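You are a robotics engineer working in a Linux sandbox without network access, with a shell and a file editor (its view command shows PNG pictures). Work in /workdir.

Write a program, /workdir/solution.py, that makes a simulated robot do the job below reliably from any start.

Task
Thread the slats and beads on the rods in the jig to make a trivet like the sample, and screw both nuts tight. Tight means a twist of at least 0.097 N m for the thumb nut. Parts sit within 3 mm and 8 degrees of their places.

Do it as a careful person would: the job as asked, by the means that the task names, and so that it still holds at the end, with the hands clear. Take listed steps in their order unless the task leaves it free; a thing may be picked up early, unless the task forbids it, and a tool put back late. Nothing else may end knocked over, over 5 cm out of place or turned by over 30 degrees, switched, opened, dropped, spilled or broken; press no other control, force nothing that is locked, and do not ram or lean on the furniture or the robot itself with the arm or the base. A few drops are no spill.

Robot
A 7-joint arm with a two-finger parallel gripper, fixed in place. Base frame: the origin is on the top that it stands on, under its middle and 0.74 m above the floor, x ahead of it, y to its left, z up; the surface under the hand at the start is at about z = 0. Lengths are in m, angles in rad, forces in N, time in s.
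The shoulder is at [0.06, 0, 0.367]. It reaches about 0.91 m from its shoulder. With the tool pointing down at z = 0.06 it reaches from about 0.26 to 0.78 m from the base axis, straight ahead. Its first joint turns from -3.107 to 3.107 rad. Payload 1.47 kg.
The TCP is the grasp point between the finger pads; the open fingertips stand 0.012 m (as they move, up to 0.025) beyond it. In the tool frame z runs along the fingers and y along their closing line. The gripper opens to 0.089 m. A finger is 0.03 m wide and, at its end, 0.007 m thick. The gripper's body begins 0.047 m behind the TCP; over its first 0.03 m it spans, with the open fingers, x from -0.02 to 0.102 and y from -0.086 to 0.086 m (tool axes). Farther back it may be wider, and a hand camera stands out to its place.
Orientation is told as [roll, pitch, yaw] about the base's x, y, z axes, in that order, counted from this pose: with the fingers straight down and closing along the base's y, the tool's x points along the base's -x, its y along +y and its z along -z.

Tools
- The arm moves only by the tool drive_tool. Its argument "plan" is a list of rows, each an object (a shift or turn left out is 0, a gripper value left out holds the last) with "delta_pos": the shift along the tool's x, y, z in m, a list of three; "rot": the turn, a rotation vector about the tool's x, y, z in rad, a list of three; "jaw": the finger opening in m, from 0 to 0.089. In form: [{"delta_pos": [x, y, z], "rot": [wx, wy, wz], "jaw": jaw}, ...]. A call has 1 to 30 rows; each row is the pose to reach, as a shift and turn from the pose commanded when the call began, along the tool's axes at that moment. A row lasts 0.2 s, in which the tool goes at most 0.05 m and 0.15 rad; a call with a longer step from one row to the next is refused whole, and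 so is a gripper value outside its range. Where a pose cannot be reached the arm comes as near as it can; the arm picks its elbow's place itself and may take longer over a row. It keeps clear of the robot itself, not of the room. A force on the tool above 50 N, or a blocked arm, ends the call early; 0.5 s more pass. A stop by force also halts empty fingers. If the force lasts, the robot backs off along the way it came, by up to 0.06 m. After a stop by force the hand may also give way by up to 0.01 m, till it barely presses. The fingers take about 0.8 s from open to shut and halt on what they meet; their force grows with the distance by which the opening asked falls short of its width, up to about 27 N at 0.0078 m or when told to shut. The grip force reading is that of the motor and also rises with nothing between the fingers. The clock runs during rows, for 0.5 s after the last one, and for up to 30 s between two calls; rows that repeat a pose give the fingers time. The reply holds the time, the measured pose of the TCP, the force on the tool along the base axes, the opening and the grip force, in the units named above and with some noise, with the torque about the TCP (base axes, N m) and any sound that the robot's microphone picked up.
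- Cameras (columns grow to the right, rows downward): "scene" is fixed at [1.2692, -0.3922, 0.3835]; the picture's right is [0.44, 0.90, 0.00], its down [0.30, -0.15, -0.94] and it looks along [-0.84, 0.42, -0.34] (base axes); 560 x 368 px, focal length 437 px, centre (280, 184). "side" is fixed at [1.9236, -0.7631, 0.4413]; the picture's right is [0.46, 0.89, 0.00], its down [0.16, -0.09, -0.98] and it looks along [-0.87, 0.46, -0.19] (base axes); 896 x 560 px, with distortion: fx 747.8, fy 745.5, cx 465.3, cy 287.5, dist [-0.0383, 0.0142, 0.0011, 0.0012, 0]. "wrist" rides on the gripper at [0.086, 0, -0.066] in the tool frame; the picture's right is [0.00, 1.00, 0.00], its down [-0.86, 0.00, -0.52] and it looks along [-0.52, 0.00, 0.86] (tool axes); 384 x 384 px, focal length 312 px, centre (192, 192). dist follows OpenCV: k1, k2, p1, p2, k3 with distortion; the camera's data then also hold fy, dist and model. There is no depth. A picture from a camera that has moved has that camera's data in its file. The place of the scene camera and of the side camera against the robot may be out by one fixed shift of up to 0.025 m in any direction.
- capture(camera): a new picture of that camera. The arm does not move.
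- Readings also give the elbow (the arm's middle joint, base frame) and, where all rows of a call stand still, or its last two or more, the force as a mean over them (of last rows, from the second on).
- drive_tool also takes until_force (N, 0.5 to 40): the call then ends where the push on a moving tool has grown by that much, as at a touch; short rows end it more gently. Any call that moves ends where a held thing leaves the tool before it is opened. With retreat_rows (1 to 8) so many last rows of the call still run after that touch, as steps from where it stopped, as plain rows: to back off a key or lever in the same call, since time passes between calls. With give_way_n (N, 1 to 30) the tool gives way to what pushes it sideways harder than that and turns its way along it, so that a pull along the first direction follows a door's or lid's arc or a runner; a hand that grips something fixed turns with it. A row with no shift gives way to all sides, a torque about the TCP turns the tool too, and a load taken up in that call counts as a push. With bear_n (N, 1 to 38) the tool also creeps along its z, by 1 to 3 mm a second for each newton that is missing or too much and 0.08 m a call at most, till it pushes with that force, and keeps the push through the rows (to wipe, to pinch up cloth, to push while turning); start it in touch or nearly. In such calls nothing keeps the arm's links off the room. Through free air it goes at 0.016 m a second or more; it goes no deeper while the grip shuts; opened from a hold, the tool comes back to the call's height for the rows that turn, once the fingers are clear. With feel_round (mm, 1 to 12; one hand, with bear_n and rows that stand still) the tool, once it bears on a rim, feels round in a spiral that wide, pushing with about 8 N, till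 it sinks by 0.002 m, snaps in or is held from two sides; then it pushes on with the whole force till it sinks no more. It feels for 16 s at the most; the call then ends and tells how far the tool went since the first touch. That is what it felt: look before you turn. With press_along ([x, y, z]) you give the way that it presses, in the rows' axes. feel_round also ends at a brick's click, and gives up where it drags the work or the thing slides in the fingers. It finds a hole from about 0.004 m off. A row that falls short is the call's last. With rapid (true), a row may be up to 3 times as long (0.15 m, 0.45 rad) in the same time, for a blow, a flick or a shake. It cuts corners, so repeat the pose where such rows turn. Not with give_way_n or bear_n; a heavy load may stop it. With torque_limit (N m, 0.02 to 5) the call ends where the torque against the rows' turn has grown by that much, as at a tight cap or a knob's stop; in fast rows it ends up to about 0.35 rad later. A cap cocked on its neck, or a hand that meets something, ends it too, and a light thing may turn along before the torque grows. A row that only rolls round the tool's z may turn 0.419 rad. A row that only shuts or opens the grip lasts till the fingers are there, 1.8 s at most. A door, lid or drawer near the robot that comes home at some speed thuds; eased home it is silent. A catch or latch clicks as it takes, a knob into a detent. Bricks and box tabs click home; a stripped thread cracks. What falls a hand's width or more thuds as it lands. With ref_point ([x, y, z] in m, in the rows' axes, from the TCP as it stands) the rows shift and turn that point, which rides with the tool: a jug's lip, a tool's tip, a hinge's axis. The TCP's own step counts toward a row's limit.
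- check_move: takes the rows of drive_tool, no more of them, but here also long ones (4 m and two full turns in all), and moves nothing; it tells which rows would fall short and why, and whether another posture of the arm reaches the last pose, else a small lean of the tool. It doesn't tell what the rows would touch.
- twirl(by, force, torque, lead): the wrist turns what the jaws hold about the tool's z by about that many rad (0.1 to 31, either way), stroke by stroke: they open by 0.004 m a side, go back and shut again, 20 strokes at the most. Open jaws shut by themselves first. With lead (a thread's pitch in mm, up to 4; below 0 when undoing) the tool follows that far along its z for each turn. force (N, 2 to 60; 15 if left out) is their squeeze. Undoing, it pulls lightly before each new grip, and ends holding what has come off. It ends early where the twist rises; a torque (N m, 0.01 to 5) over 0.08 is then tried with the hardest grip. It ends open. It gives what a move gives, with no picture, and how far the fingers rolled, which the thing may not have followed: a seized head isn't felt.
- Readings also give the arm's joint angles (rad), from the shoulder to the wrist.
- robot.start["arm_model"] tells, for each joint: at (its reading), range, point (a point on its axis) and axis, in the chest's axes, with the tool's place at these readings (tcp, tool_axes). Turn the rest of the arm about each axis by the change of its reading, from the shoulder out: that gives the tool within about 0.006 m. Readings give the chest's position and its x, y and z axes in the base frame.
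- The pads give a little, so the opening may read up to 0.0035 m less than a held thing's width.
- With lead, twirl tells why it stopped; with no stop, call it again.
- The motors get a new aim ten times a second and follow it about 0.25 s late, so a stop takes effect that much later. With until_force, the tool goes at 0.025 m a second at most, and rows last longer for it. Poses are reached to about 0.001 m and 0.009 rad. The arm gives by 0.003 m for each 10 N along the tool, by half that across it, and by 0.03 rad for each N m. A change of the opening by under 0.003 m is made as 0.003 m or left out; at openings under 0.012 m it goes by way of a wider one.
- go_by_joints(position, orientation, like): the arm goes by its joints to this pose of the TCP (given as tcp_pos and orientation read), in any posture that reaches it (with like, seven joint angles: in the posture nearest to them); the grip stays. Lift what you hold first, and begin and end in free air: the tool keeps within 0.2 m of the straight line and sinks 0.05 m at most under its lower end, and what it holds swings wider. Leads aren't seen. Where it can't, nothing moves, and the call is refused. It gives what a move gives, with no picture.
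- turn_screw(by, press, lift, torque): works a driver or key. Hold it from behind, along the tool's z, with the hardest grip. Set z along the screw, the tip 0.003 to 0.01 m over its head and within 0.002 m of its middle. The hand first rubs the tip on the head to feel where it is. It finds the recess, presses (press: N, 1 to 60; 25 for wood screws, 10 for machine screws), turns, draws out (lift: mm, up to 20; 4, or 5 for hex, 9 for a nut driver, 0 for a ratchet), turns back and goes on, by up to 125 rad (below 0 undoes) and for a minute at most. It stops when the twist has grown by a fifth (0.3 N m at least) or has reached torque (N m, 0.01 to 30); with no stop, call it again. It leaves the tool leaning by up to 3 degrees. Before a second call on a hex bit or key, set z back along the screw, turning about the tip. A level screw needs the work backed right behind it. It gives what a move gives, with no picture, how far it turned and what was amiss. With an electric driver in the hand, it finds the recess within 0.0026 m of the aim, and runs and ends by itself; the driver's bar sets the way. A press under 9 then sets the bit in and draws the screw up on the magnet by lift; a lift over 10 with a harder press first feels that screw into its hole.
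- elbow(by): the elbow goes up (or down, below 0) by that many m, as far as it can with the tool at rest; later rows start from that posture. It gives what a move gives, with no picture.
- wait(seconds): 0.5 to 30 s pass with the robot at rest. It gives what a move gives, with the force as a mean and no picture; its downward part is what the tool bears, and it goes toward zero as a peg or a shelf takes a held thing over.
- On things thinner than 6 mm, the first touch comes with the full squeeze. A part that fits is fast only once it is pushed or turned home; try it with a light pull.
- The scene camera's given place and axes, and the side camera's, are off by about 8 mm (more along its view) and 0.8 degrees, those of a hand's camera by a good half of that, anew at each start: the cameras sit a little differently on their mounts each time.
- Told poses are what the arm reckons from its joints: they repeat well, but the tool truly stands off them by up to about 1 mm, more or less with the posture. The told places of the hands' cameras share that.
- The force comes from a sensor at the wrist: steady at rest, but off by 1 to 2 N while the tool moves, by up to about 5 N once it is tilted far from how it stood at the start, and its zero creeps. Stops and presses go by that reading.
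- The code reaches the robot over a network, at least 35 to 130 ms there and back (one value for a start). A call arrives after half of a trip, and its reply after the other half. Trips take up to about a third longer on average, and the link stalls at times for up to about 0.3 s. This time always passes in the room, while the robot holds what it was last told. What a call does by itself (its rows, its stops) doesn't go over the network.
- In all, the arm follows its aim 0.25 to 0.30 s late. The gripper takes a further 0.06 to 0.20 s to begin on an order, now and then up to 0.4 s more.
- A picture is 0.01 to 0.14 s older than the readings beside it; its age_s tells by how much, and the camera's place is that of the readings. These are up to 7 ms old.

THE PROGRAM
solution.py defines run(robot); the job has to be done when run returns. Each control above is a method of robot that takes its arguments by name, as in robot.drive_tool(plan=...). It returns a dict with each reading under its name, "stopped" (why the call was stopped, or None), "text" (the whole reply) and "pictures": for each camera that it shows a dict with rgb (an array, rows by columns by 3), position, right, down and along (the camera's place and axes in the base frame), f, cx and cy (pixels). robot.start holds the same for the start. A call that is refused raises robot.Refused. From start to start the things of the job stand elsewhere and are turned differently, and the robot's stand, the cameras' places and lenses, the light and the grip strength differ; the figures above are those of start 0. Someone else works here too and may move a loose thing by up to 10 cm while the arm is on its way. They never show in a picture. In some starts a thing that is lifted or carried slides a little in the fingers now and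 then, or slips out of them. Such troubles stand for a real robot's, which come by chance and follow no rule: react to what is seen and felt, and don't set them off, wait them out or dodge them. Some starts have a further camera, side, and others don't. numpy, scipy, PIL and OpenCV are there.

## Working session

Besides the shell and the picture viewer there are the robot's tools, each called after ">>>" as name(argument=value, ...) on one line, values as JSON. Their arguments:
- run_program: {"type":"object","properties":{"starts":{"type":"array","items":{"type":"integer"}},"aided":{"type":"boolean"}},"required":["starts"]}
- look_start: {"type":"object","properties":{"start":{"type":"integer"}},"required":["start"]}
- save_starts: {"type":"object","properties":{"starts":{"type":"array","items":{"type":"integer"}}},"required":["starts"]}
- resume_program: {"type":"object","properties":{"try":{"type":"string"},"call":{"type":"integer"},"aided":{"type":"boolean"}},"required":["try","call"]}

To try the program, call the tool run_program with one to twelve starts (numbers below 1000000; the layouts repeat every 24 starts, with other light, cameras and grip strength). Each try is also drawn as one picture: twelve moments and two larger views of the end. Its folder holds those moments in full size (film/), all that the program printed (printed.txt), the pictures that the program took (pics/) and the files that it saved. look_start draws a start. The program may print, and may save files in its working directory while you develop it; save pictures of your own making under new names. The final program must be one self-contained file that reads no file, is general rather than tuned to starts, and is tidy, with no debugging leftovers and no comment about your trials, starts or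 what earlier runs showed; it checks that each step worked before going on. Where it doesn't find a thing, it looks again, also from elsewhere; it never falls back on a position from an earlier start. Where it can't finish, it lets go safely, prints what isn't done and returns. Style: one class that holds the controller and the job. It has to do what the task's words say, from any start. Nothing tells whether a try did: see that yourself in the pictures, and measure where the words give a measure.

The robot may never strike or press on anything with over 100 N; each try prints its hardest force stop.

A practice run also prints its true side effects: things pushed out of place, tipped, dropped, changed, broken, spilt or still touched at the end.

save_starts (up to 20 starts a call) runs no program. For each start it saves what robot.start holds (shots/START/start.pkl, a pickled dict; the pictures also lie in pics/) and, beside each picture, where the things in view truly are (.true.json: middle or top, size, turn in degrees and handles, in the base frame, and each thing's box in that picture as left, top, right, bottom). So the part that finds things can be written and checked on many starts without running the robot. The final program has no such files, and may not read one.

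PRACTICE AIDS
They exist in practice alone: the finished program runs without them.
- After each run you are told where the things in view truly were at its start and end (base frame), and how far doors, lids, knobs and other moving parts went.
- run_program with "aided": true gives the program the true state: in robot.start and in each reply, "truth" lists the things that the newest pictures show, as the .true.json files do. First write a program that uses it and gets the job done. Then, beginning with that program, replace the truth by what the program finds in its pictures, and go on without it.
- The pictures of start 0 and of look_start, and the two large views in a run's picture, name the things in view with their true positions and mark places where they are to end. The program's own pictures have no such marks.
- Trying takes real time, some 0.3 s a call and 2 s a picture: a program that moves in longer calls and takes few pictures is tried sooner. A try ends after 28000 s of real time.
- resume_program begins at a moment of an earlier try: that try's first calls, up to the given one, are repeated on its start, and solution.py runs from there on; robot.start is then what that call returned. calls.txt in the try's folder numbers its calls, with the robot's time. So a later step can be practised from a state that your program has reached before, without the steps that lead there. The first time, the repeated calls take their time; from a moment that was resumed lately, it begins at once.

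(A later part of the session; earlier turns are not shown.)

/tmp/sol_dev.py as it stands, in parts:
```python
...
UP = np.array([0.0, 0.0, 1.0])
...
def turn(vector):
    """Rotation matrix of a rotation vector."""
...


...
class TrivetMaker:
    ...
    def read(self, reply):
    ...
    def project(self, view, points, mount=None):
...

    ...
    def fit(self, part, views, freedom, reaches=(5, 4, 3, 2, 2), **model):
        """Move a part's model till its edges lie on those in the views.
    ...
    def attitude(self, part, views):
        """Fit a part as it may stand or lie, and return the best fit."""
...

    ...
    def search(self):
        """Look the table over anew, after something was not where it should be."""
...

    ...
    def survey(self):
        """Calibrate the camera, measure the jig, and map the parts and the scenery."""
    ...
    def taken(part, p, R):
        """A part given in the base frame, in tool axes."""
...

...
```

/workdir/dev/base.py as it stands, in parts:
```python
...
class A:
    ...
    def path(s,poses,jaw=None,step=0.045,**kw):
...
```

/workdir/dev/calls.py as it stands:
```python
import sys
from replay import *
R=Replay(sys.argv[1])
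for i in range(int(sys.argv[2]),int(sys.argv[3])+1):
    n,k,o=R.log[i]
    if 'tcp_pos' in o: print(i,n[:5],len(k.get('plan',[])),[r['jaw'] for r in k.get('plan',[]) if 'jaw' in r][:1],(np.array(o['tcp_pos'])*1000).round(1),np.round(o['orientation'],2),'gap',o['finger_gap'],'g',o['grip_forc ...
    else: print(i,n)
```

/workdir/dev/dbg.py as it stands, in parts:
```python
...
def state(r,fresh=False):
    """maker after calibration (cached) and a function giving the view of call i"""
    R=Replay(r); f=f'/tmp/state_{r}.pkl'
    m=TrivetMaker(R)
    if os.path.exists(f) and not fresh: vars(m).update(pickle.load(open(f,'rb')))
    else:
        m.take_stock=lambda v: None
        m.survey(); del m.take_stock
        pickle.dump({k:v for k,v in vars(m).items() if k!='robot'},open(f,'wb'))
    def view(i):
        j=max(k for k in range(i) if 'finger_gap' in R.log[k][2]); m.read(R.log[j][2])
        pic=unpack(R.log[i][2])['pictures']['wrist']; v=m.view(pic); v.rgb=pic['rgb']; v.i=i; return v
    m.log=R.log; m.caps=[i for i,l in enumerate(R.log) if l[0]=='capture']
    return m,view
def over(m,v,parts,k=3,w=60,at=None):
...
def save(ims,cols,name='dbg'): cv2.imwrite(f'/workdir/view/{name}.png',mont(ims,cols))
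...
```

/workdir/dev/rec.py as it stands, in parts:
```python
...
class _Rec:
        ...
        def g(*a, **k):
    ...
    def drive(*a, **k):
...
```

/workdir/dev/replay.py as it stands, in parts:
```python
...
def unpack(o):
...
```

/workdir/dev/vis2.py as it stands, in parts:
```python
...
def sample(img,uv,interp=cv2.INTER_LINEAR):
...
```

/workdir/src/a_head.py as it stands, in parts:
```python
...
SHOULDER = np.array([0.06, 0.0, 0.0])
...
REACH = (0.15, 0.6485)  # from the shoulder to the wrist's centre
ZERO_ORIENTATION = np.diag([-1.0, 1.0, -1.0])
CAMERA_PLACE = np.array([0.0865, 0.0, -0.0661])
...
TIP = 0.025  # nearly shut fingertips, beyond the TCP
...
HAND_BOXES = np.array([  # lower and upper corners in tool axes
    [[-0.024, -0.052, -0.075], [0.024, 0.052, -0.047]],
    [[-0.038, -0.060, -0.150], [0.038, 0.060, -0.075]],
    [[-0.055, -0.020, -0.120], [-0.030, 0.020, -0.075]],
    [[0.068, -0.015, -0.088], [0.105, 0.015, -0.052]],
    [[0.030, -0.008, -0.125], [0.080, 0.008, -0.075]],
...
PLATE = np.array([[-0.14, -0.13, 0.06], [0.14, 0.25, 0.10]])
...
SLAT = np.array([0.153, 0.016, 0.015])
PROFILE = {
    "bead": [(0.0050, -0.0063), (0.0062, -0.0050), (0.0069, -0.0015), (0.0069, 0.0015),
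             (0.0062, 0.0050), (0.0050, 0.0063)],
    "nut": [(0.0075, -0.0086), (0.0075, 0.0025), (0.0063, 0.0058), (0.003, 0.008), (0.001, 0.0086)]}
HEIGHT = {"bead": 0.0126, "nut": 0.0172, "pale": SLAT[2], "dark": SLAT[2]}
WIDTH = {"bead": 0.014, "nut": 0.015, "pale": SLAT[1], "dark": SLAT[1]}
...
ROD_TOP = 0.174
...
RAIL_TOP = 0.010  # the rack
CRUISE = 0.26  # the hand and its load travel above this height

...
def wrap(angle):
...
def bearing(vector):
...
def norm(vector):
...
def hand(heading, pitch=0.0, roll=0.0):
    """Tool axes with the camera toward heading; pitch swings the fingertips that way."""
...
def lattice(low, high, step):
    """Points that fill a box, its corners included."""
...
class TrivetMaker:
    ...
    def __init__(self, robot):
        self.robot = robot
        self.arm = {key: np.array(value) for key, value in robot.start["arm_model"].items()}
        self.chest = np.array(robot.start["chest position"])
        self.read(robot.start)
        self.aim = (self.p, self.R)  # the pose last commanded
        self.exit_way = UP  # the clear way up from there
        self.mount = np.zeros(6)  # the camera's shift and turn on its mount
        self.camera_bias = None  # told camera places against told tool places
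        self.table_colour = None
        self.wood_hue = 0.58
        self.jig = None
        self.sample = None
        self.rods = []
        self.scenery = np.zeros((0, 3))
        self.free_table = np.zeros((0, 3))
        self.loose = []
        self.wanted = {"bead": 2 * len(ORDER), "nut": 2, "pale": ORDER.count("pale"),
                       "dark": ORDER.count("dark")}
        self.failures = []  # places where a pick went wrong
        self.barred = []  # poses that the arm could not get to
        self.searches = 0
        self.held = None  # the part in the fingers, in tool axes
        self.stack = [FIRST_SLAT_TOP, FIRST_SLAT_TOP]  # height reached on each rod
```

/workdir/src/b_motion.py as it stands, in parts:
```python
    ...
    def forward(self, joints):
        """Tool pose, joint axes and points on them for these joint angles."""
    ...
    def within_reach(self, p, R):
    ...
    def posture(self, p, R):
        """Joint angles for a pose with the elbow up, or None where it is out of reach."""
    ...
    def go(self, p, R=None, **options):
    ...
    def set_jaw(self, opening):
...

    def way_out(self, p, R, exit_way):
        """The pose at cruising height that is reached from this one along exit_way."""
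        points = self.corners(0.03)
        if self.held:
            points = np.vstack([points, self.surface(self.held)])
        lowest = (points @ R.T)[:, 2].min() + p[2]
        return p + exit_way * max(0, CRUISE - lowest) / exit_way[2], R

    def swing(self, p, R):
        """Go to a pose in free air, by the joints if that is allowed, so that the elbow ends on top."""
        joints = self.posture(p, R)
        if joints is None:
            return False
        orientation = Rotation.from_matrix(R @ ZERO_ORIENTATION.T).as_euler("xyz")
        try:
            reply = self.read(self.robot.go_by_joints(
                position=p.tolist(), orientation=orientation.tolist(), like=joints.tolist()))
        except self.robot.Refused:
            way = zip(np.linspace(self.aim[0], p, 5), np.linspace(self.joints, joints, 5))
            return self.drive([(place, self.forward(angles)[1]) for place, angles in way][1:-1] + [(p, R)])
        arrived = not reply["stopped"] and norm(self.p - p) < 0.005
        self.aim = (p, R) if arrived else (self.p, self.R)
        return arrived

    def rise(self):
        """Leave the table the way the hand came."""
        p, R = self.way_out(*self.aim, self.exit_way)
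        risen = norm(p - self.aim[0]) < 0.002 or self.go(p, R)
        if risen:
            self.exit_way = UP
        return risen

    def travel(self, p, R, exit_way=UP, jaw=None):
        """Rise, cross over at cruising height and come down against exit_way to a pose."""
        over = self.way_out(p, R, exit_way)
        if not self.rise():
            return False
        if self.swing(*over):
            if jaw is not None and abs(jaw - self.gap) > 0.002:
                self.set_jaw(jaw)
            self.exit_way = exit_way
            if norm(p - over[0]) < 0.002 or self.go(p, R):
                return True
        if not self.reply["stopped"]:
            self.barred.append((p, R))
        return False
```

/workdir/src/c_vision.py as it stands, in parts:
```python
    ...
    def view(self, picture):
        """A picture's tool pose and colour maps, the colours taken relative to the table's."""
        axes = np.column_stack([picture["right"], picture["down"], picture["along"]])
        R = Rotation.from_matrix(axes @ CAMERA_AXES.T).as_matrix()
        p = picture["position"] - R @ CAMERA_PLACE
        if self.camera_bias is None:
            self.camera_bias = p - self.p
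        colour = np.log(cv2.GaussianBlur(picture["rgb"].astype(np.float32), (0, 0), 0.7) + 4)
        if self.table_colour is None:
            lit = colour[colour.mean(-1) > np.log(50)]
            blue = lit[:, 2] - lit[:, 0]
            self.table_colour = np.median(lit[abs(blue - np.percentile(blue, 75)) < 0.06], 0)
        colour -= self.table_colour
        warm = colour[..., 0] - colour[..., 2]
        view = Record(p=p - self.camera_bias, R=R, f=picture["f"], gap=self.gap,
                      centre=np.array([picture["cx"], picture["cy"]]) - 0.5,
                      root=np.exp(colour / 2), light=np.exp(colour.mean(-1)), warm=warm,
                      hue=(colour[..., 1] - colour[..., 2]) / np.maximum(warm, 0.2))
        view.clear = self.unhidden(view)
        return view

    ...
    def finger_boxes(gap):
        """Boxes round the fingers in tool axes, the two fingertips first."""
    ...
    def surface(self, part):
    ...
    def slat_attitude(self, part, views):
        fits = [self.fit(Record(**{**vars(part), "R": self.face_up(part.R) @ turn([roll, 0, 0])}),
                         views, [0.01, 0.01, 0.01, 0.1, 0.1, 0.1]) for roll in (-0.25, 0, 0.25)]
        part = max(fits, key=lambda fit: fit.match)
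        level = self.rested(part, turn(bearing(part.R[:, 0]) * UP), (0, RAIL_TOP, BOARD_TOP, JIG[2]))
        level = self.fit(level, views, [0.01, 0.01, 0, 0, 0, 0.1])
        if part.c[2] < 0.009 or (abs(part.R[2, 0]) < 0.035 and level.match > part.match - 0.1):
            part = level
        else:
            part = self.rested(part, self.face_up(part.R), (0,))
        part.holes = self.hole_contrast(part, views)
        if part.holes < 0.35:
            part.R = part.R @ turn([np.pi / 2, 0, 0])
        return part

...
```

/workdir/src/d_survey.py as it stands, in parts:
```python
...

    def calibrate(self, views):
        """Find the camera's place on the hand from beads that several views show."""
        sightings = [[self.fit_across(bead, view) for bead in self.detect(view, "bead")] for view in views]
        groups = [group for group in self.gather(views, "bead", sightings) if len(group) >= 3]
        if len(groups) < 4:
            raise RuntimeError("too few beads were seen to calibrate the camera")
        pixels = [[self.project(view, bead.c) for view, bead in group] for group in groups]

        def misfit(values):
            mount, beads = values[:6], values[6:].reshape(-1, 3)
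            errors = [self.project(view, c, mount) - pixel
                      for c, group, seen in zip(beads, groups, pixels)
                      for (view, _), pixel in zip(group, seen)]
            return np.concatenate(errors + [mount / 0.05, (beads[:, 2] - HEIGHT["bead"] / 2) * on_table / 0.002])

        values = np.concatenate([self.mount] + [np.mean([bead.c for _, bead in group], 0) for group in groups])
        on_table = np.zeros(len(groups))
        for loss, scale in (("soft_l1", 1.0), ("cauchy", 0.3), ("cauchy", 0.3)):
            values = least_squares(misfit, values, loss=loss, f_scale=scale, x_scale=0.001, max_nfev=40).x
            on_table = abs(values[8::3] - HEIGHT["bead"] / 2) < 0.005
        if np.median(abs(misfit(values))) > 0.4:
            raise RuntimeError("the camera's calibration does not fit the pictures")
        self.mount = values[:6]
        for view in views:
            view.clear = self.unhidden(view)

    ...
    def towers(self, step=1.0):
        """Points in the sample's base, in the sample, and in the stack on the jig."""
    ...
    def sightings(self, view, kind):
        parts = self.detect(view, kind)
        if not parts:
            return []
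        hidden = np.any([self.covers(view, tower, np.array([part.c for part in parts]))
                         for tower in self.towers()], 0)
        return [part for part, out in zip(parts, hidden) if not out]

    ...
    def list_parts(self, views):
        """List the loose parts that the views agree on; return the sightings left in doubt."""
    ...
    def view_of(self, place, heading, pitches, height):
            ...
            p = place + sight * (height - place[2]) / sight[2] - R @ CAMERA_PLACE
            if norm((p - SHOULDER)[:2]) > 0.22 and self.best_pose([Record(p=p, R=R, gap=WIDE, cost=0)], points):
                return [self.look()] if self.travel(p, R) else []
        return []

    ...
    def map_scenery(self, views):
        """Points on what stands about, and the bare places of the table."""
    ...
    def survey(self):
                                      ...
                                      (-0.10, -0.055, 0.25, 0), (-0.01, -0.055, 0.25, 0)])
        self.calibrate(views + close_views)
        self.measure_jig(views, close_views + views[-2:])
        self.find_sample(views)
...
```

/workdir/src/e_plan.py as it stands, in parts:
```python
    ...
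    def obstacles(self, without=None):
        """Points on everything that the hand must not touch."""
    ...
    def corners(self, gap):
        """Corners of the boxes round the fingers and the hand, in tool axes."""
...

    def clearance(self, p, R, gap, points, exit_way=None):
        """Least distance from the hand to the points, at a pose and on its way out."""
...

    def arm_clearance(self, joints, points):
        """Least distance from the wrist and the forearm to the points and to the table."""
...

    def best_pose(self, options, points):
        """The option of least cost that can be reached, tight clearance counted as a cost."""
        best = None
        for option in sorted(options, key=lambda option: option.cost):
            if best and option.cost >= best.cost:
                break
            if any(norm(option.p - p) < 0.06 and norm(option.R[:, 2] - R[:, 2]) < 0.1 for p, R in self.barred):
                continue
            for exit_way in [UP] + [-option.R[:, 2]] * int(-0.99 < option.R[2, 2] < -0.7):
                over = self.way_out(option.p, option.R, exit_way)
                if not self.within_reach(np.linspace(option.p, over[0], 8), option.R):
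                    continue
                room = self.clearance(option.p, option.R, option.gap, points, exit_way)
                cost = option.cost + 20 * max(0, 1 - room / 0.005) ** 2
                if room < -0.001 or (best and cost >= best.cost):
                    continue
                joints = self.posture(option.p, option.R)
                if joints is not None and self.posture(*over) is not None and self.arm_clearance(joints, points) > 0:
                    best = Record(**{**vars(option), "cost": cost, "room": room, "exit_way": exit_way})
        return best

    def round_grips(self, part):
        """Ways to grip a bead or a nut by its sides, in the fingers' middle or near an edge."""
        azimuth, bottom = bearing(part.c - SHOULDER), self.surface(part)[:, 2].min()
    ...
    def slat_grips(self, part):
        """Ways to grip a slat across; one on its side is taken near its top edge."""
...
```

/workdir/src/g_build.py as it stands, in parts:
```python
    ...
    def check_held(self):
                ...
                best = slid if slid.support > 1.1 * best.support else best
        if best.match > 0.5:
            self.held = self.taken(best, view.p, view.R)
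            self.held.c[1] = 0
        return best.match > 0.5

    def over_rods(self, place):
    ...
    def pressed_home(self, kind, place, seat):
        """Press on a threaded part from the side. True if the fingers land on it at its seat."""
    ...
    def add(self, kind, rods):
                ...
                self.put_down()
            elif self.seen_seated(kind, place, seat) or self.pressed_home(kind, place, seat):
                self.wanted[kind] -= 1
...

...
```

View /workdir/view/f.png

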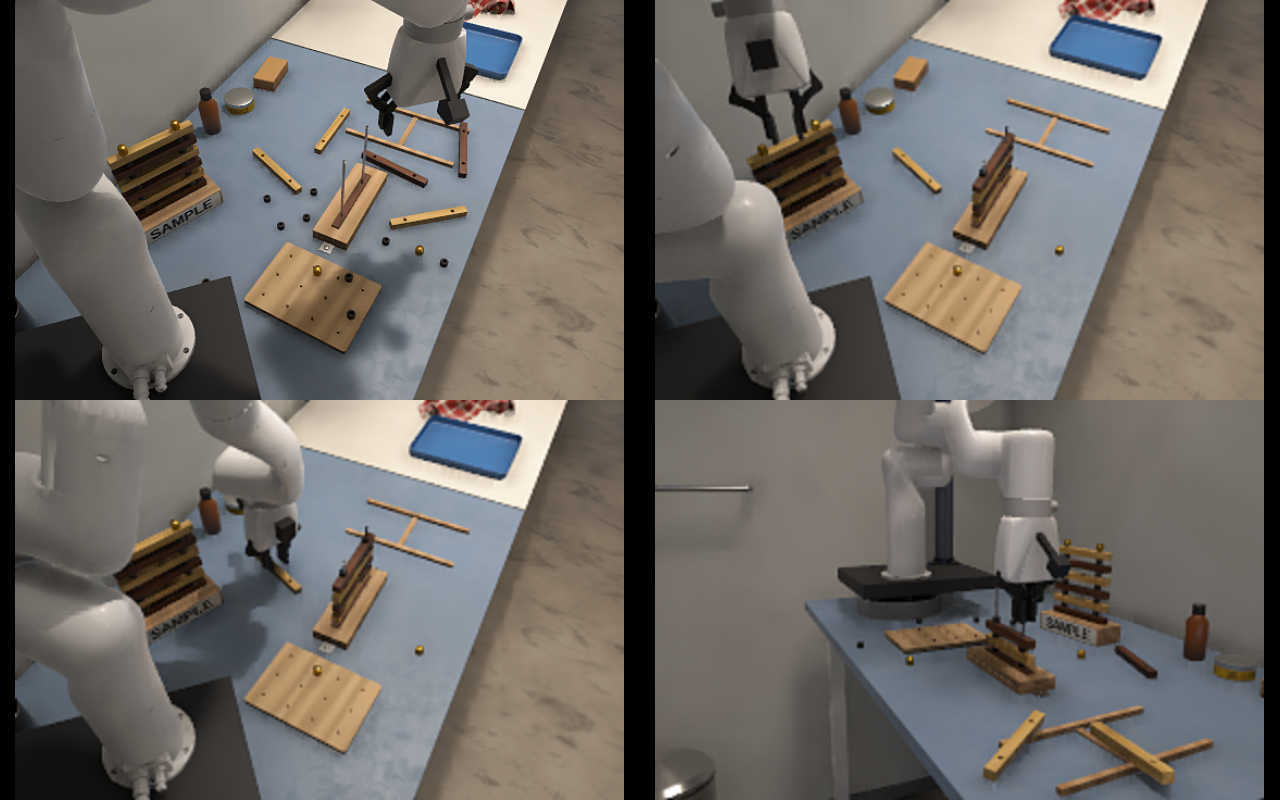

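```bash
cd /workdir/dev && python3 - <<'E'
import re
s=open('dbg.py').read()
a=s.index("        m.take_stock=lambda v: None"); b=s.index("        pickle.dump")
s=s[:a]+'''        m.take_stock=lambda v: None
        caps=iter([i for i,l in enumerate(R.log) if l[0]=='capture'])
        def look():
            i=next(caps); j=max(k for k in range(i) if 'finger_gap' in R.log[k][2]); m.read(R.log[j][2])
            return m.view(unpack(R.log[i][2])['pictures']['wrist'])
        m.look=look; m.travel=m.go=lambda *a,**k: True
        m.survey(); del m.take_stock, m.look, m.travel, m.go
'''+s[b:]
open('dbg.py','w').write(s)
E
cat > t17.py <<'E'
from dbg import *
m,view=state('018_start17',True)
idx=[i for i in m.caps if 228<i<=240][-3:]+[i for i in m.caps if 465<i<=476][-3:]
print(idx)
vs=[view(i) for i in idx]
true=Record(kind='dark',c=np.array([.709,.0595,.0092]),R=turn(np.radians(91)*UP)@turn([0.244,0,0]))
ims=[]
for V in (vs[:3],vs[3:]):
    best=None
    for r in (0.244,-0.244):
        t=Record(**{**vars(true),'R':turn(np.radians(91)*UP)@turn([r,0,0])})
        f=m.fit(t,V,[0.01,0.01,0.01,.1,.1,.1]); print(r,f.c*1000,f.R[:,2],f.match,f.support)
        if best is None or f.match>best.match: best=f
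    a=m.attitude(best,V); print('att',a.c*1000,a.R[:,2],a.match)
    ims+=[over(m,v,[best],k=1,w=190,at=(192,192)) for v in V]
save(ims,3)
E
python3 t17.py; sed -n '/#114 /,/#124 pick/p' ../runs/018_start17/notes.txt | cut -c1-170; grep -A8 -m2 take_stock ../runs/018_start17/notes.txt | grep -E 'pale|dark'
```

```text
[236, 238, 240, 472, 474, 476]
0.244 [708.37  59.29   8.18] [ 0.24 -0.    0.97] 0.7915436688500392 392.60565974961946
-0.244 [709.45  59.51   9.8 ] [-0.   -0.03  1.  ] 0.47031775332807774 232.3369701440704
att [709.85  59.15   7.5 ] [0. 0. 1.] 0.5390250380624934
0.244 [708.86  59.59   7.96] [0.24 0.01 0.97] 0.8542880034495284 330.6094573349675
-0.244 [709.76  59.15  10.98] [-0.16 -0.04  0.99] 0.38832900228464107 151.44831089101
att [710.45  59.42   7.5 ] [0. 0. 1.] 0.4896151534119313
 #114 pressed_home(bead, [628.2  78.4   0. ], 0.0265) -> True  
#114 add(bead, [1]) -> None  
  #114 grip_for(pale[748.9  12.8   7.5] y88 t0 m0.86 h1.29 v8) -> pose[749.  31.  31.] tilt 0 gap 30 cost 2.9 room 4.6 sq True  
  #124 measure(pale[748.9  12.8   7.5] y88 t0 m0.86 h1.29 v8, [3]) -> False TRUE dark slat [709.  59.   9.] y-89 t14 
 #124 pick(pale[748.9  12.8   7.5] y88 t0 m0.86 h1.29 v8) -> False gap 30.4 held None 
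      dark[709.5  59.1   7.5] y91 t0 m0.62 h1.14 v9
      pale[748.9  12.8   7.5] y88 t0 m0.86 h1.29 v8
      pale[887.9 -22.6  16. ] y80 t21 m0.87 h1.52 v3
      dark[825.7 247.3   7.5] y165 t0 m0.91 h1.47 v3
      pale[ 725.5 -117.5    7.5] y1 t90 m0.71 h0.22 v5
      dark[709.5  59.4   7.5] y91 t0 m0.64 h0.90 v6
      pale[740.2 -24.5   7.5] y88 t0 m0.76 h1.24 v5
      pale[887.4 -22.2  16.5] y80 t21 m0.88 h1.30 v3
      dark[825.9 247.6   7.5] y165 t0 m0.91 h1.42 v3
      pale[ 756.2 -116.5    7.5] y1 t0 m0.87 h1.22 v3
```

View /workdir/view/dbg.png

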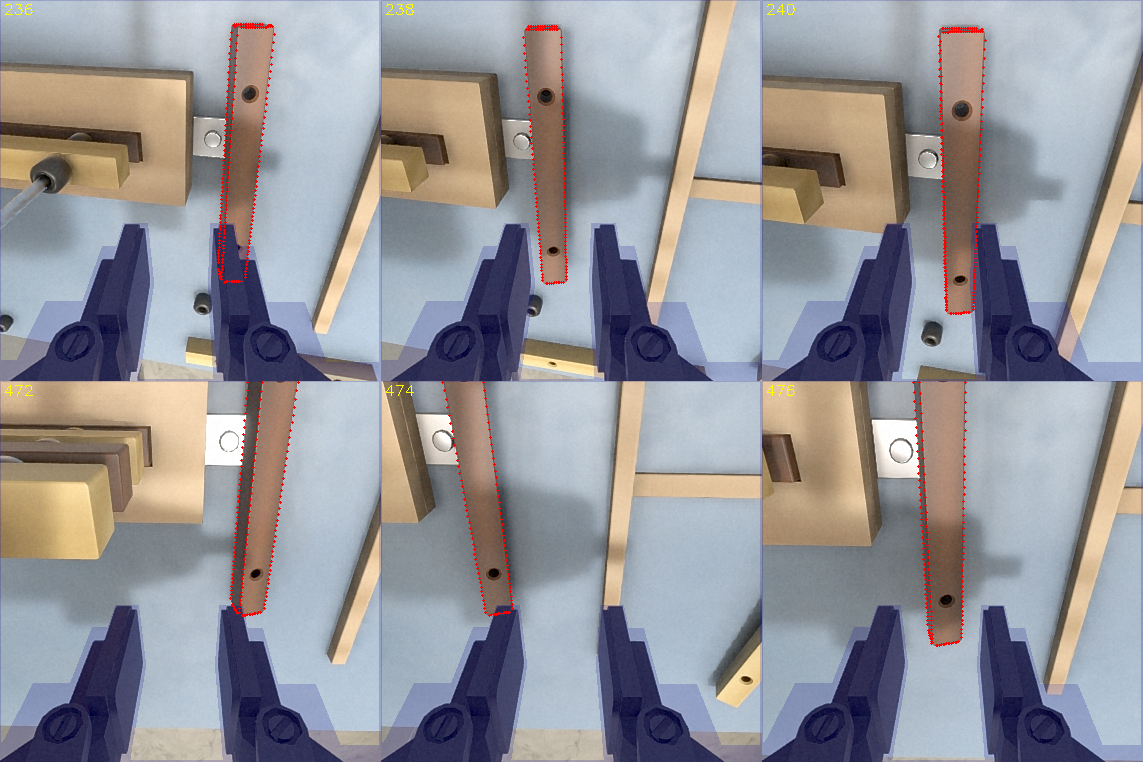

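```bash
cd /workdir/dev && python3 calls.py 018_start21 313 319 | cut -c1-135; grep -E '#31[0-9] (check_held|pick)|#30[0-9] pick' ../runs/018_start21/notes.txt | cut -c1-150;  python3 calls.py 018_start21 199 203 | cut -c1-135; python3 calls.py 018_start17 165 170 | cut -c1-135; grep -hE '#16[0-9] (check_held|pick)' ../runs/018_start17/notes.txt | cut -c1-160; grep -hE '#19[0-9] (check_held|pick)' ../runs/018_start21/notes.txt | cut -c1-160
```

```text
313 drive 3 [] [ 205.7 -405.6  235.2] [ 0.   -0.    2.36] gap 0.0141 g 27.9 F [0.1, -0.1, -0.2] [0.02, 0.01, 0.0] t 446.4 None
314 capture
315 drive 3 [] [ 257.6 -358.9  220.8] [ 0.   -0.    2.36] gap 0.0141 g 27.7 F [-0.2, 0.1, -0.3] [-0.02, -0.03, -0.01] t 447.9 None
316 drive 1 [] [ 257.8 -358.9  211.9] [ 0.   -0.    2.36] gap 0.0141 g 27.7 F [0.1, 0.2, 0.0] [-0.05, 0.01, -0.01] t 448.9 None
317 drive 6 [] [ 257.9 -359.   200.5] [ 0.   -0.    2.36] gap 0.0141 g 28.0 F [-0.2, 0.2, 0.7] [0.02, 0.02, -0.01] t 450.8 None
318 drive 12 [] [ 257.9 -359.8  199.8] [ 0.   -0.    2.36] gap 0.0131 g 28.0 F [-0.1, 0.2, 0.9] [0.01, 0.01, -0.01] t 451.8 stopped in 
319 drive 2 [0.0251] [ 258.3 -358.9  200. ] [ 0.   -0.    2.36] gap 0.0243 g 0.1 F [0.1, -0.2, 0.1] [0.03, 0.01, -0.01] t 453.3 None
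 #310 pick(bead[  58.7 -303.1   18.3] y0 t0 m0.83 h1.49 v8) -> True gap 14.1 held bead[ 0.5  0.  24.9] y0 t0 m0.83 h1.49 v8 
  #314 check_held() -> True bead[-3.9  0.  24.9] y100 t0 m0.52 h1.49 v8 
199 drive 3 [] [ 301.7 -402.7  219. ] [-0.   -0.    2.36] gap 0.016 g 27.9 F [0.3, -0.1, -0.4] [0.01, 0.04, -0.02] t 282.6 None
200 drive 1 [] [ 301.8 -402.6  210.2] [-0.   -0.    2.36] gap 0.016 g 28.1 F [0.3, -0.1, -0.2] [0.01, 0.04, -0.01] t 283.6 None
201 drive 6 [] [ 301.6 -402.7  199. ] [-0.   -0.    2.36] gap 0.016 g 27.7 F [0.3, -0.4, -0.4] [0.06, 0.05, -0.01] t 285.4 None
202 drive 19 [] [ 302.  -403.   119.2] [0.   0.01 2.36] gap 0.016 g 27.7 F [-0.4, 0.5, 0.7] [-0.02, -0.03, 0.01] t 289.8 stopped in row
203 drive 2 [0.028] [ 301.4 -403.2  119.5] [0.   0.   2.36] gap 0.028 g 0.0 F [0.2, -0.2, 0.1] [0.04, 0.04, 0.0] t 291.2 None
165 capture
166 drive 3 [] [597.3  78.7 219.5] [-0.    0.    3.14] gap 0.016 g 27.1 F [-0.4, 0.3, -0.3] [-0.04, -0.08, -0.01] t 219.5 None
167 drive 1 [] [597.4  78.3 209.3] [0.   0.   3.14] gap 0.016 g 28.2 F [-0.2, 0.2, -0.1] [-0.05, -0.03, -0.01] t 220.4 None
168 drive 6 [] [598.   78.4 199.4] [0.   0.   3.14] gap 0.016 g 28.0 F [-0.2, 0.6, 0.0] [-0.1, -0.05, -0.01] t 222.4 None
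169 drive 20 [] [598.1  78.5 126.7] [-0.    0.    3.14] gap 0.016 g 27.7 F [-0.3, 0.1, 0.0] [-0.01, -0.04, -0.01] t 226.5 stopped in ro
170 drive 2 [0.028] [598.   78.6 127.4] [-0.    0.    3.14] gap 0.0282 g 0.0 F [-0.2, 0.3, 0.4] [-0.06, -0.03, -0.01] t 227.8 None
 #161 pick(pale[740.3 -25.5   7.5] y88 t0 m0.85 h1.42 v5) -> True gap 16.0 held pale[-17.7   0.   21. ] y180 t0 m0.85 h1.42 v5 
  #165 check_held() -> True pale[-17.7   0.   22.8] y180 t0 m0.82 h1.42 v5 
 #194 pick(dark[ 357.6 -510.     7.5] y36 t0 m0.88 h1.41 v9) -> True gap 16.0 held dark[-17.8   0.   21.3] y180 t0 m0.88 h1.41 v9 
  #198 check_held() -> True dark[-17.8   0.   22.5] y-180 t0 m0.87 h1.41 v9 
```

```bash
cd /workdir/dev && cat > t21.py <<'E'
from dbg import *
import re
m,view=state('018_start21',True)
L=open('/workdir/runs/018_start21/notes.txt').read().split('\n')
ims=[]
for l in L:
    if 'check_held' in l and 'bead' in l:
        i=int(re.search(r'#(\d+)',l).group(1)); c=np.array([float(x) for x in re.search(r'bead\[(.*?)\]',l).group(1).split()])/1000
        v=view(i); p=Record(kind='bead',c=v.p+v.R@c,R=v.R*[1,-1,-1]); print(i,c*1000,l.split()[-3])
        ims.append(over(m,v,[p],k=3,w=35,at=m.project(v,v.p+v.R@[0,0,0.022])))
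save(ims,5)
E
python3 t21.py; grep -h "check_held" ../runs/018_start*/notes.txt ../runs/017_start{1,9,18}/notes.txt | grep -v -E "pale|dark" | awk '{for(i=1;i<=NF;i++) if($i ~ /^m0/) print $i}' | sort | uniq -c | tr '\n' ' '
```

```text
62 [ 0.1  0.  21.8] m0.90
87 [ 1.  0. 22.] m0.94
146 [ 1.2  0.  21.6] m0.87
172 [ 0.8  0.  21.9] m0.89
233 [-0.7  0.  25.5] m0.78
261 [ 0.4  0.  21.7] m0.92
314 [-3.9  0.  24.9] m0.52
372 [ 0.3  0.  21.5] m0.88
449 [ 0.3  0.  22.1] m0.88
529 [ 0.5  0.  21.8] m0.90
      1 m0.50       1 m0.52       2 m0.53       2 m0.54       2 m0.57       1 m0.60       2 m0.61       1 m0.62       1 m0.63       1 m0.64       1 m0.65       2 m0.70       1 m0.71       3 m0.73       3 m0.78       1 m0.79       2 m0.80       4 m0.81       2 m0.82       4 m0.83       3 m0.85       7 m0.86       3 m0.87       4 m0.88       7 m0.89       2 m0.90       3 m0.91       1 m0.92       4 m0.93       6 m0.94       8 m0.95       6 m0.96      16 m0.97       5 m0.98       4 m0.99 
```

View /workdir/view/dbg.png

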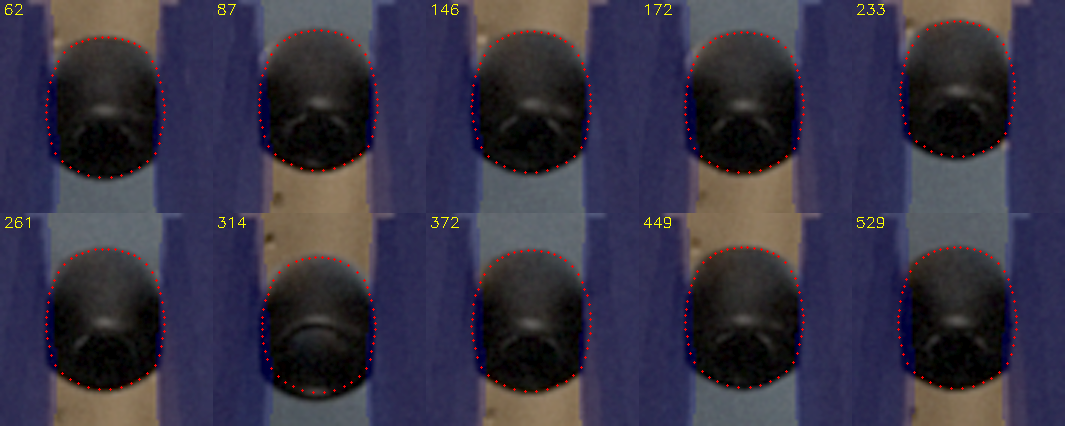

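```bash
cd /workdir && cat > dev/ed.py <<'E'
def sub(f,a,b,n=1):
    f='/workdir/src/'+f; s=open(f).read(); assert s.count(a)>=1,(f,a)
    if n: assert s.count(a)==n,(f,a,s.count(a))
    open(f,'w').write(s.replace(a,b))
def method(f,name,new):
    """replace a method (with its decorator left in place)"""
    import re
    f='/workdir/src/'+f; s=open(f).read(); a=s.index('    def %s('%name)
    m=re.search(r'\n\n(    (def |@|# ---)|\Z)',s[a:]); b=a+m.start()+1 if m else len(s)
    open(f,'w').write(s[:a]+new.strip('\n')+'\n'+s[b:])
E
cd dev && python3 - <<'E'
from ed import *
# camera offsets
sub('a_head.py','''        self.camera_bias = None  # told camera places against told tool places
''','''        self.offsets = np.zeros(6)  # told camera places against the tool's: in base and tool axes
''')
sub('a_head.py','[[-0.024, -0.052, -0.075], [0.024, 0.052, -0.047]]','[[-0.024, -0.052, -0.075], [0.036, 0.052, -0.047]]')
sub('a_head.py','''CRUISE = 0.26''','''BEND = 0.12  # a slanting way to or from the table turns upright at this height
CRUISE = 0.26''')
sub('c_vision.py','''        p = picture["position"] - R @ CAMERA_PLACE
        if self.camera_bias is None:
            self.camera_bias = p - self.p
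''','''        p = picture["position"] - R @ (CAMERA_PLACE + self.offsets[3:]) - self.offsets[:3]
''')
sub('c_vision.py','Record(p=p - self.camera_bias, R=R,','Record(p=p, R=R, reading=self.p,')
sub('d_survey.py','''    def calibrate(self, views):''','''    def align(self, views):
        """Take out the fixed offsets between the camera's told places and the tool's readings."""
        terms = np.array([np.c_[np.eye(3), view.R] for view in views])
        errors = np.concatenate([view.p - view.reading for view in views])
        rows = np.vstack([*terms, np.diag([0.6, 0.6, 0.6, 0.1, 0.1, 0.1])])
        self.offsets = np.linalg.lstsq(rows, np.r_[errors, np.zeros(6)], rcond=None)[0]
        for view, term in zip(views, terms):
            view.p = view.p - term @ self.offsets

    def calibrate(self, views):''')
sub('d_survey.py','''        self.calibrate(views + close_views)
''','''        self.align(views + close_views)
        self.calibrate(views + close_views)
''')
sub('d_survey.py','''                         for tower in self.towers()], 0)''','''                         for tower in [*self.towers(), lattice(PLATE[0] * [1, 1, 0], PLATE[1], 1.0)]], 0)''')
sub('c_vision.py','''if part.c[2] < 0.009 or (abs(part.R[2, 0]) < 0.035 and level.match > part.match - 0.1):''',
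'''if (part.c[2] < 0.009 or abs(part.R[2, 0]) < 0.035) and level.match > part.match - 0.12:''')
# motion
method('b_motion.py','way_out','''
    def way_out(self, p, R, exit_way):
        """The way from p to cruising height, first along exit_way: its bend and its end."""
        points = self.corners(0.03)
        if self.held:
            points = np.vstack([points, self.surface(self.held)])
        bend = p + exit_way * max(0, BEND - p[2]) / exit_way[2]
        return bend, np.r_[bend[:2], max(bend[2], CRUISE - (points @ R.T)[:, 2].min())]

    def stretched(self, p, R):
        """The place moved outward till the upper arm no longer leans back, and the joints there."""
        for shift in np.arange(10) * 0.025:
            place = p + shift * turn(bearing(p - SHOULDER) * UP)[:, 0]
            joints = self.posture(place, R)
            if joints is not None and joints[1] > -0.2:
                return place, joints
        return p, self.posture(p, R)
''')
method('b_motion.py','swing','''
    def swing(self, p, R):
        """Go by the joints to a pose in free air, with the elbow on top and clear of the mast."""
        place, joints = p, self.posture(p, R)
        if joints is None:
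            return False
        way = np.linspace(self.joints, joints, 12)
        if ((way[:, 1] < -0.25) & (abs(way[:, 0] - MAST) < 0.8)).any():
            if self.joints[1] < -0.25:
                self.go(self.stretched(*self.aim)[0])
            place, joints = self.stretched(p, R)
        orientation = Rotation.from_matrix(R @ ZERO_ORIENTATION.T).as_euler("xyz")
        try:
            reply = self.read(self.robot.go_by_joints(
                position=place.tolist(), orientation=orientation.tolist(), like=joints.tolist()))
        except self.robot.Refused:
            way = [self.forward(angles)[:2] for angles in np.linspace(self.joints, joints, 7)[1:-1]]
            height = max(self.p[2], p[2])
            return self.drive([(np.r_[at[:2], height], axes) for at, axes in way] + [(place, R), (p, R)])
        if reply["stopped"] or norm(self.p - place) > 0.005:
            self.aim = (self.p, self.R)
            return False
        self.aim = (place, R)
        return norm(p - place) < 0.002 or self.go(p)
''')
sub('a_head.py','''ZERO_ORIENTATION =''','''MAST = -0.95  # the first joint's angle at which the upper arm leans back toward the mast
ZERO_ORIENTATION =''')
method('b_motion.py','rise','''
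    def rise(self):
        """Leave the table the way the hand came."""
        p, R = self.aim
        bend, top = self.way_out(p, R, self.exit_way)
        risen = norm(top - p) < 0.002 or self.drive([(bend, R), (top, R)])
        if risen:
            self.exit_way = UP
        return risen
''')
method('b_motion.py','travel','''
    def travel(self, p, R, exit_way=UP, jaw=None):
        """Rise, cross over at cruising height and come down to a pose, at last against exit_way."""
        bend, top = self.way_out(p, R, exit_way)
        if not self.rise():
            return False
        if self.swing(top, R):
            if jaw is not None and abs(jaw - self.gap) > 0.002:
                self.set_jaw(jaw)
            self.exit_way = exit_way
            if norm(top - p) < 0.002 or self.drive([(bend, R), (p, R)]):
                return True
        if not self.reply["stopped"]:
            self.barred.append((p, R))
        return False
''')
# planning
method('e_plan.py','clearance','''
    def clearance(self, places, R, gap, points):
        """Least distance from the hand to the points, at one or more places of the tool."""
        boxes = np.vstack([self.finger_boxes(gap), HAND_BOXES])
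        middles, halves = boxes.mean(1), np.diff(boxes, axis=1)[:, 0] / 2
        halves[4:] += 0.003
        local, least = points @ R, 0.02
        for place in np.atleast_2d(places) @ R:
            near = local[(abs(local - (place + [0.025, 0, -0.135])) < [0.1, 0.1, 0.18]).all(1)] - place
            if len(near):
                outside = abs(near[:, None] - middles) - halves
                least = min(least, (norm(np.maximum(outside, 0)) + np.minimum(outside.max(-1), 0)).min())
            if least < -0.002:
                break
        return least
''')
method('e_plan.py','arm_clear','''
    def arm_clear(self, p, R, points):
        """Whether the arm can take a pose with its wrist and forearm clear of the points."""
        joints = self.posture(p, R)
        if joints is None:
            return False
        _, _, axes, links = self.forward(joints)
        forearm = np.vstack([np.linspace(links[5], links[3], 8)[:4] + side * axes[5] for side in (-0.04, 0.04)])
        distances = norm(points[points[:, 2] > 0.04][:, None] - forearm)
        return min(distances.min(), forearm[:, 2].min()) > 0.058
''') if False else None
method('e_plan.py','arm_clearance','''
    def arm_clear(self, p, R, points):
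        """Whether the arm can take a pose with its wrist and forearm clear of the points."""
        joints = self.posture(p, R)
        if joints is None:
            return False
        _, _, axes, links = self.forward(joints)
        forearm = np.vstack([np.linspace(links[5], links[3], 8)[:4] + side * axes[5] for side in (-0.04, 0.04)])
        distances = norm(points[points[:, 2] > 0.04][:, None] - forearm)
        return min(distances.min(), forearm[:, 2].min()) > 0.058
''')
method('e_plan.py','best_pose','''
    def best_pose(self, options, points):
        """The option of least cost that can be reached, tight clearance counted as a cost."""
        best = None
        for option in sorted(options, key=lambda option: option.cost):
            p, R = option.p, option.R
            if best and option.cost >= best.cost:
                break
            if not self.within_reach(p, R) or any(
                    norm(p - place) < 0.06 and norm(R[:, 2] - axes[:, 2]) < 0.1 for place, axes in self.barred):
                continue
            for exit_way in [UP] + [-R[:, 2]] * int(-0.99 < R[2, 2] < -0.7):
                bend, top = self.way_out(p, R, exit_way)
                way = np.vstack([np.linspace(p, bend, 6), np.linspace(bend, top, 8)[1:]])
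                if not self.within_reach(way, R):
                    continue
                room = self.clearance(way, R, option.gap, points)
                cost = option.cost + 20 * max(0, 1 - room / 0.005) ** 2
                if (room > -0.001 and (not best or cost < best.cost)
                        and all(self.arm_clear(place, R, points) for place in (p, way[3], bend, top))):
                    best = Record(**{**vars(option), "cost": cost, "room": room, "exit_way": exit_way})
        return best
''')
method('e_plan.py','grip_for','''
    def askew_grips(self, part):
        """Ways to grip a far slat askew by its nearer end, so that the jaws swing it round."""
        azimuth, body = bearing(part.c - SHOULDER), lattice(-SLAT / 2, SLAT / 2, 0.004) @ part.R.T + part.c
        for length, swivel in product((part.R[:, 0], -part.R[:, 0]), (0.2, 0.35, 0.5, 0.65, 0.8)):
            off = wrap(bearing(length) - azimuth)
            if not 0.7 < abs(off) < 1.8:
                continue
            for pitch, roll, along, depth in product((0.45, 0.6, 0.72), (0, 0.1, 0.2), (0.055, 0.04), (0.005, 0.002)):
                R = hand(bearing(length) - np.sign(off) * swivel, pitch, -np.sign(off) * roll)
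                p = part.c - along * length - depth * UP - R @ [-0.015, 0, TIP]
                x, y, z = ((body - p) @ R).T
                between = y[(abs(x) < 0.018) & (z < TIP + 0.002)]
                p, gap = p + R[:, 1] * (between.min() + between.max()) / 2, np.ptp(between) + 0.01
                if p[2] + (self.corners(gap) @ R.T)[:, 2].min() > 0.0012:
                    cost = 12 + 12 * swivel + 10 * roll + 3 * pitch + 60 * along + 1000 * (0.005 - depth)
                    yield Record(p=p, R=R, gap=gap, cost=cost, square=False)

    def grip_for(self, part):
        if part.kind in PROFILE:
            return self.best_pose(self.round_grips(part), self.obstacles(part))
        return self.best_pose([*self.slat_grips(part), *self.askew_grips(part)], self.obstacles(part))
''')
method('g_build.py','pressed_home','''
    def felt_seated(self, kind, place, seat):
        """Feel from the side for a threaded part on its seat: press a slat home, pinch a bead."""
        R = hand(bearing(self.jig.R[:, 0]) - np.pi / 2, -0.72)
        on_seat = place + seat * UP - R @ [0.015, 0, TIP]
        if not self.travel(on_seat + (ROD_TOP + 0.015 - seat) * UP, R, jaw=0.024):
            raise RuntimeError("the stack could not be reached")
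        self.go(on_seat + 0.003 * UP, until_force=8, step=0.005)
        above_top = self.p[2] - on_seat[2] - HEIGHT[kind]
        if above_top > 0.004:
            raise RuntimeError("a part is jammed on the rods")
        if kind != "bead":
            return above_top > -0.004
        self.set_jaw(0)
        width = self.gap
        self.set_jaw(0.024)
        return width > WIDTH["bead"] - 0.004
''')
sub('g_build.py','self.pressed_home(','self.felt_seated(')
sub('g_build.py','''        if best.match > 0.5:
            self.held = self.taken(best, view.p, view.R)
            self.held.c[1] = 0
        return best.match > 0.5
''','''        shows = best.match > (0.6 if part.kind in PROFILE else 0.5)
        if shows:
            self.held = self.taken(best, view.p, view.R)
            self.held.c[1] = 0
        return shows
''')
E
sed -i 's/pressed_home/felt_seated/g' rec.py summ.py; cat > t_plan.py <<'E'
from dbg import *
import time,os
for run in sys.argv[1:]:
    m,view=state(run,'-f' in os.environ.get('F',''))
    f=f'/tmp/stock_{run}.pkl'
    if os.path.exists(f) and not os.environ.get('F'): m.loose,m.scenery,m.free_table=pickle.load(open(f,'rb'))
    else:
        vs=[view(i) for i in m.caps[:17]]; m.list_parts(vs); m.map_scenery(vs)
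        pickle.dump((m.loose,m.scenery,m.free_table),open(f,'wb'))
    m.stack=[0.15,0.15]
    print('==',run,'offs',m.offsets*1000,'rods',m.rods[0][:2]*1000,m.rods[1][:2]*1000,'sample',m.sample.c[:2]*1000,len(m.loose))
    for p in m.loose:
        t=time.process_time(); g=m.grip_for(p); t=time.process_time()-t
        if not g or g.cost>7 or t>3:
            print('  ',p.kind,(p.c*1000).round(),'y%.0f'%np.degrees(bearing(p.R[:,0])),'t%.0f'%np.degrees(np.arccos(abs(p.R[2,2])*.99999)),None if not g else 'p %s head %.0f tilt %.0f gap %.0f cost %.1f room %.1f'%((g.p*1000).round(),np.degrees(bearing(g.R[:,0])),np.degrees(np.arccos(-g.R[2,2]*.999999)),g.gap*1000,g.cost,g.room*1000),'%.1fs'%t)
E
(F=-f python3 t_plan.py 018_start0 018_start2 018_start10 018_start11 017_start18 > /tmp/a.txt 2>&1 &  F=-f python3 t_plan.py 018_start17 018_start21 018_start23 018_start4 017_start1 017_start9 > /tmp/b.txt 2>&1; wait); cat /tmp/a.txt /tmp/b.txt
```

```text
== 018_start0 offs [ 0.46 -0.4   0.01 -0.15 -0.05 -0.19] rods [531.72  77.95] [627.79  77.47] sample [495.5  394.71] 17
   dark [861. 114.  14.] y112 t12 p [858.  95.  34.] head -68 tilt 26 gap 33 cost 9.3 room 6.8 0.3s
   pale [892. -54.  16.] y73 t13 p [874. -86.  43.] head 43 tilt 36 gap 53 cost 26.0 room 10.3 0.1s
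== 018_start2 offs [ 0.56  0.64  0.03 -0.    0.11 -0.  ] rods [532.12 -71.41] [628.27 -72.42] sample [447.89 182.75] 17
   pale [855. -43.  12.] y19 t5 p [801. -63.  40.] head 17 tilt 18 gap 30 cost 10.2 room 4.1 1.4s
   dark [856. 105.   8.] y93 t0 p [852.  67.  34.] head 60 tilt 35 gap 51 cost 32.3 room 2.7 0.8s
== 018_start10 offs [ 0.3  -0.76 -0.18 -0.11 -0.02 -0.24] rods [431.7  -71.88] [527.69 -71.54] sample [322.96 209.23] 17
   dark [ 862. -158.    7.] y91 t90 p [ 857. -120.   32.] head -43 tilt 34 gap 65 cost 49.1 room -0.4 0.3s
   bead [168.  15.   7.] y120 t90 None 0.2s
== 018_start11 offs [-0.05 -0.74  0.    3.71 -0.08  2.25] rods [481.87 -72.17] [577.94 -71.77] sample [369.39 173.74] 17
   pale [ 864. -174.   17.] y117 t11 p [ 851. -161.   39.] head -71 tilt 29 gap 31 cost 8.2 room 5.7 0.2s
   nut [208. -15.  21.] y0 t0 p [207. -15.  46.] head -6 tilt 20 gap 29 cost 7.7 room 5.5 0.1s
== 017_start18 offs [ 0.68  0.65  0.07 -0.12  0.05 -0.12] rods [481.82 -72.2 ] [577.96 -72.05] sample [334.6  146.05] 17
   nut [191. -77.  21.] y0 t0 p [191. -77.  46.] head -31 tilt 20 gap 29 cost 7.7 room 5.5 0.1s
== 018_start17 offs [ 0.08 -0.69 -0.01 -0.08  0.02 -0.05] rods [532.21  78.2 ] [628.29  78.16] sample [355.51 323.66] 17
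   pale [888. -23.  16.] y79 t21 p [877. -22.  35.] head 79 tilt 30 gap 32 cost 7.1 room 6.1 0.3s
   dark [826. 247.   7.] y165 t0 p [821. 248.  32.] head -15 tilt 34 gap 30 cost 7.3 room 20.0 0.2s
== 018_start21 offs [ 0.52  0.41 -0.08 -0.07 -0.11 -0.4 ] rods [ 254.75 -356.28] [ 322.84 -424.22] sample [380.98 -56.27] 17
   bead [201. -87.   6.] y0 t0 p [200. -86.  31.] head -32 tilt 20 gap 28 cost 7.8 room 20.0 0.1s
   bead [150. -57.   6.] y0 t0 p [154. -57.  31.] head -2 tilt 30 gap 28 cost 10.0 room 7.7 0.1s
== 018_start23 offs [-0.26 -0.7   0.09 -0.09 -0.12  0.19] rods [482.52  27.33] [578.51  28.52] sample [375.32 296.8 ] 17
   pale [ 796. -108.   14.] y126 t8 p [ 808. -121.   35.] head -50 tilt 30 gap 30 cost 7.4 room 6.5 0.6s
   bead [148.  -0.   6.] y0 t0 p [153.  -0.  31.] head -0 tilt 30 gap 28 cost 9.7 room 7.1 0.1s
== 018_start4 offs [-0.38  0.74 -0.38  0.01  0.07 -0.43] rods [482.01 -71.94] [578.07 -71.91] sample [337.94 146.63] 17
   bead [164. -60.   6.] y0 t0 p [172. -62.  31.] head -15 tilt 20 gap 28 cost 9.2 room 8.2 0.1s
   bead [ 180. -103.    6.] y0 t0 p [ 179. -103.   31.] head -26 tilt 20 gap 28 cost 7.9 room 8.6 0.2s
== 017_start1 offs [ 0.25 -0.71  0.08 -0.15 -0.05  0.01] rods [431.09 -71.99] [527.02 -72.58] sample [364.06 204.82] 17
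   nut [491. -27.   9.] y0 t0 p [492. -13.  29.] head 86 tilt 10 gap 29 cost 9.9 room 4.7 4.1s
== 017_start9 offs [-0.67 -0.22  0.11 -0.09 -0.06  0.02] rods [531.51 -22.65] [627.6  -21.93] sample [389.63 217.38] 17
   dark [563. -85.   8.] y-1 t0 p [563. -89.  30.] head -1 tilt 9 gap 26 cost 8.6 room 4.4 3.8s
   pale [862. -51.  18.] y22 t0 p [844. -59.  43.] head 22 tilt 28 gap 30 cost 7.7 room 5.0 0.5s
   bead [ 254. -138.    7.] y150 t90 p [ 245. -137.   27.] head -8 tilt 0 gap 28 cost 8.2 room 9.3 0.4s
```

```bash
cd /workdir/dev && cat > t_far.py <<'E'
from dbg import *
ims=[]
for run,c in (('018_start10',(.862,-.158)),('018_start2',(.856,.105)),('018_start0',(.892,-.054)),('018_start17',(.888,-.023))):
    m,view=state(run); m.loose,m.scenery,m.free_table=pickle.load(open(f'/tmp/stock_{run}.pkl','rb')); m.stack=[.15,.15]
    p=min(m.loose,key=lambda p:norm(p.c[:2]-c)); g=m.grip_for(p)
    vs=[view(i) for i in m.caps[:17]]; v=min(vs,key=lambda v:norm(m.project(v,p.c)-v.centre))
    im=v.rgb[...,::-1].copy(); im=cv2.resize(im,None,fx=1.5,fy=1.5)
    for q in m.project(v,m.scenery[(m.scenery[:,2]<0.02)&(norm(m.scenery-p.c)<0.2)][::3]): cv2.circle(im,tuple((q*1.5).astype(int)),0,(255,0,0),-1)
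    for lo,hi in m.finger_boxes(g.gap)[:2]:
        pts=lattice([lo[0],lo[1],hi[2]],hi,0.002)@g.R.T+g.p
        for q in m.project(v,pts): cv2.circle(im,tuple((q*1.5).astype(int)),0,(0,0,255),-1)
    ims.append(im)
save(ims,2)
E
python3 t_far.py
```

```text
(no output)
```

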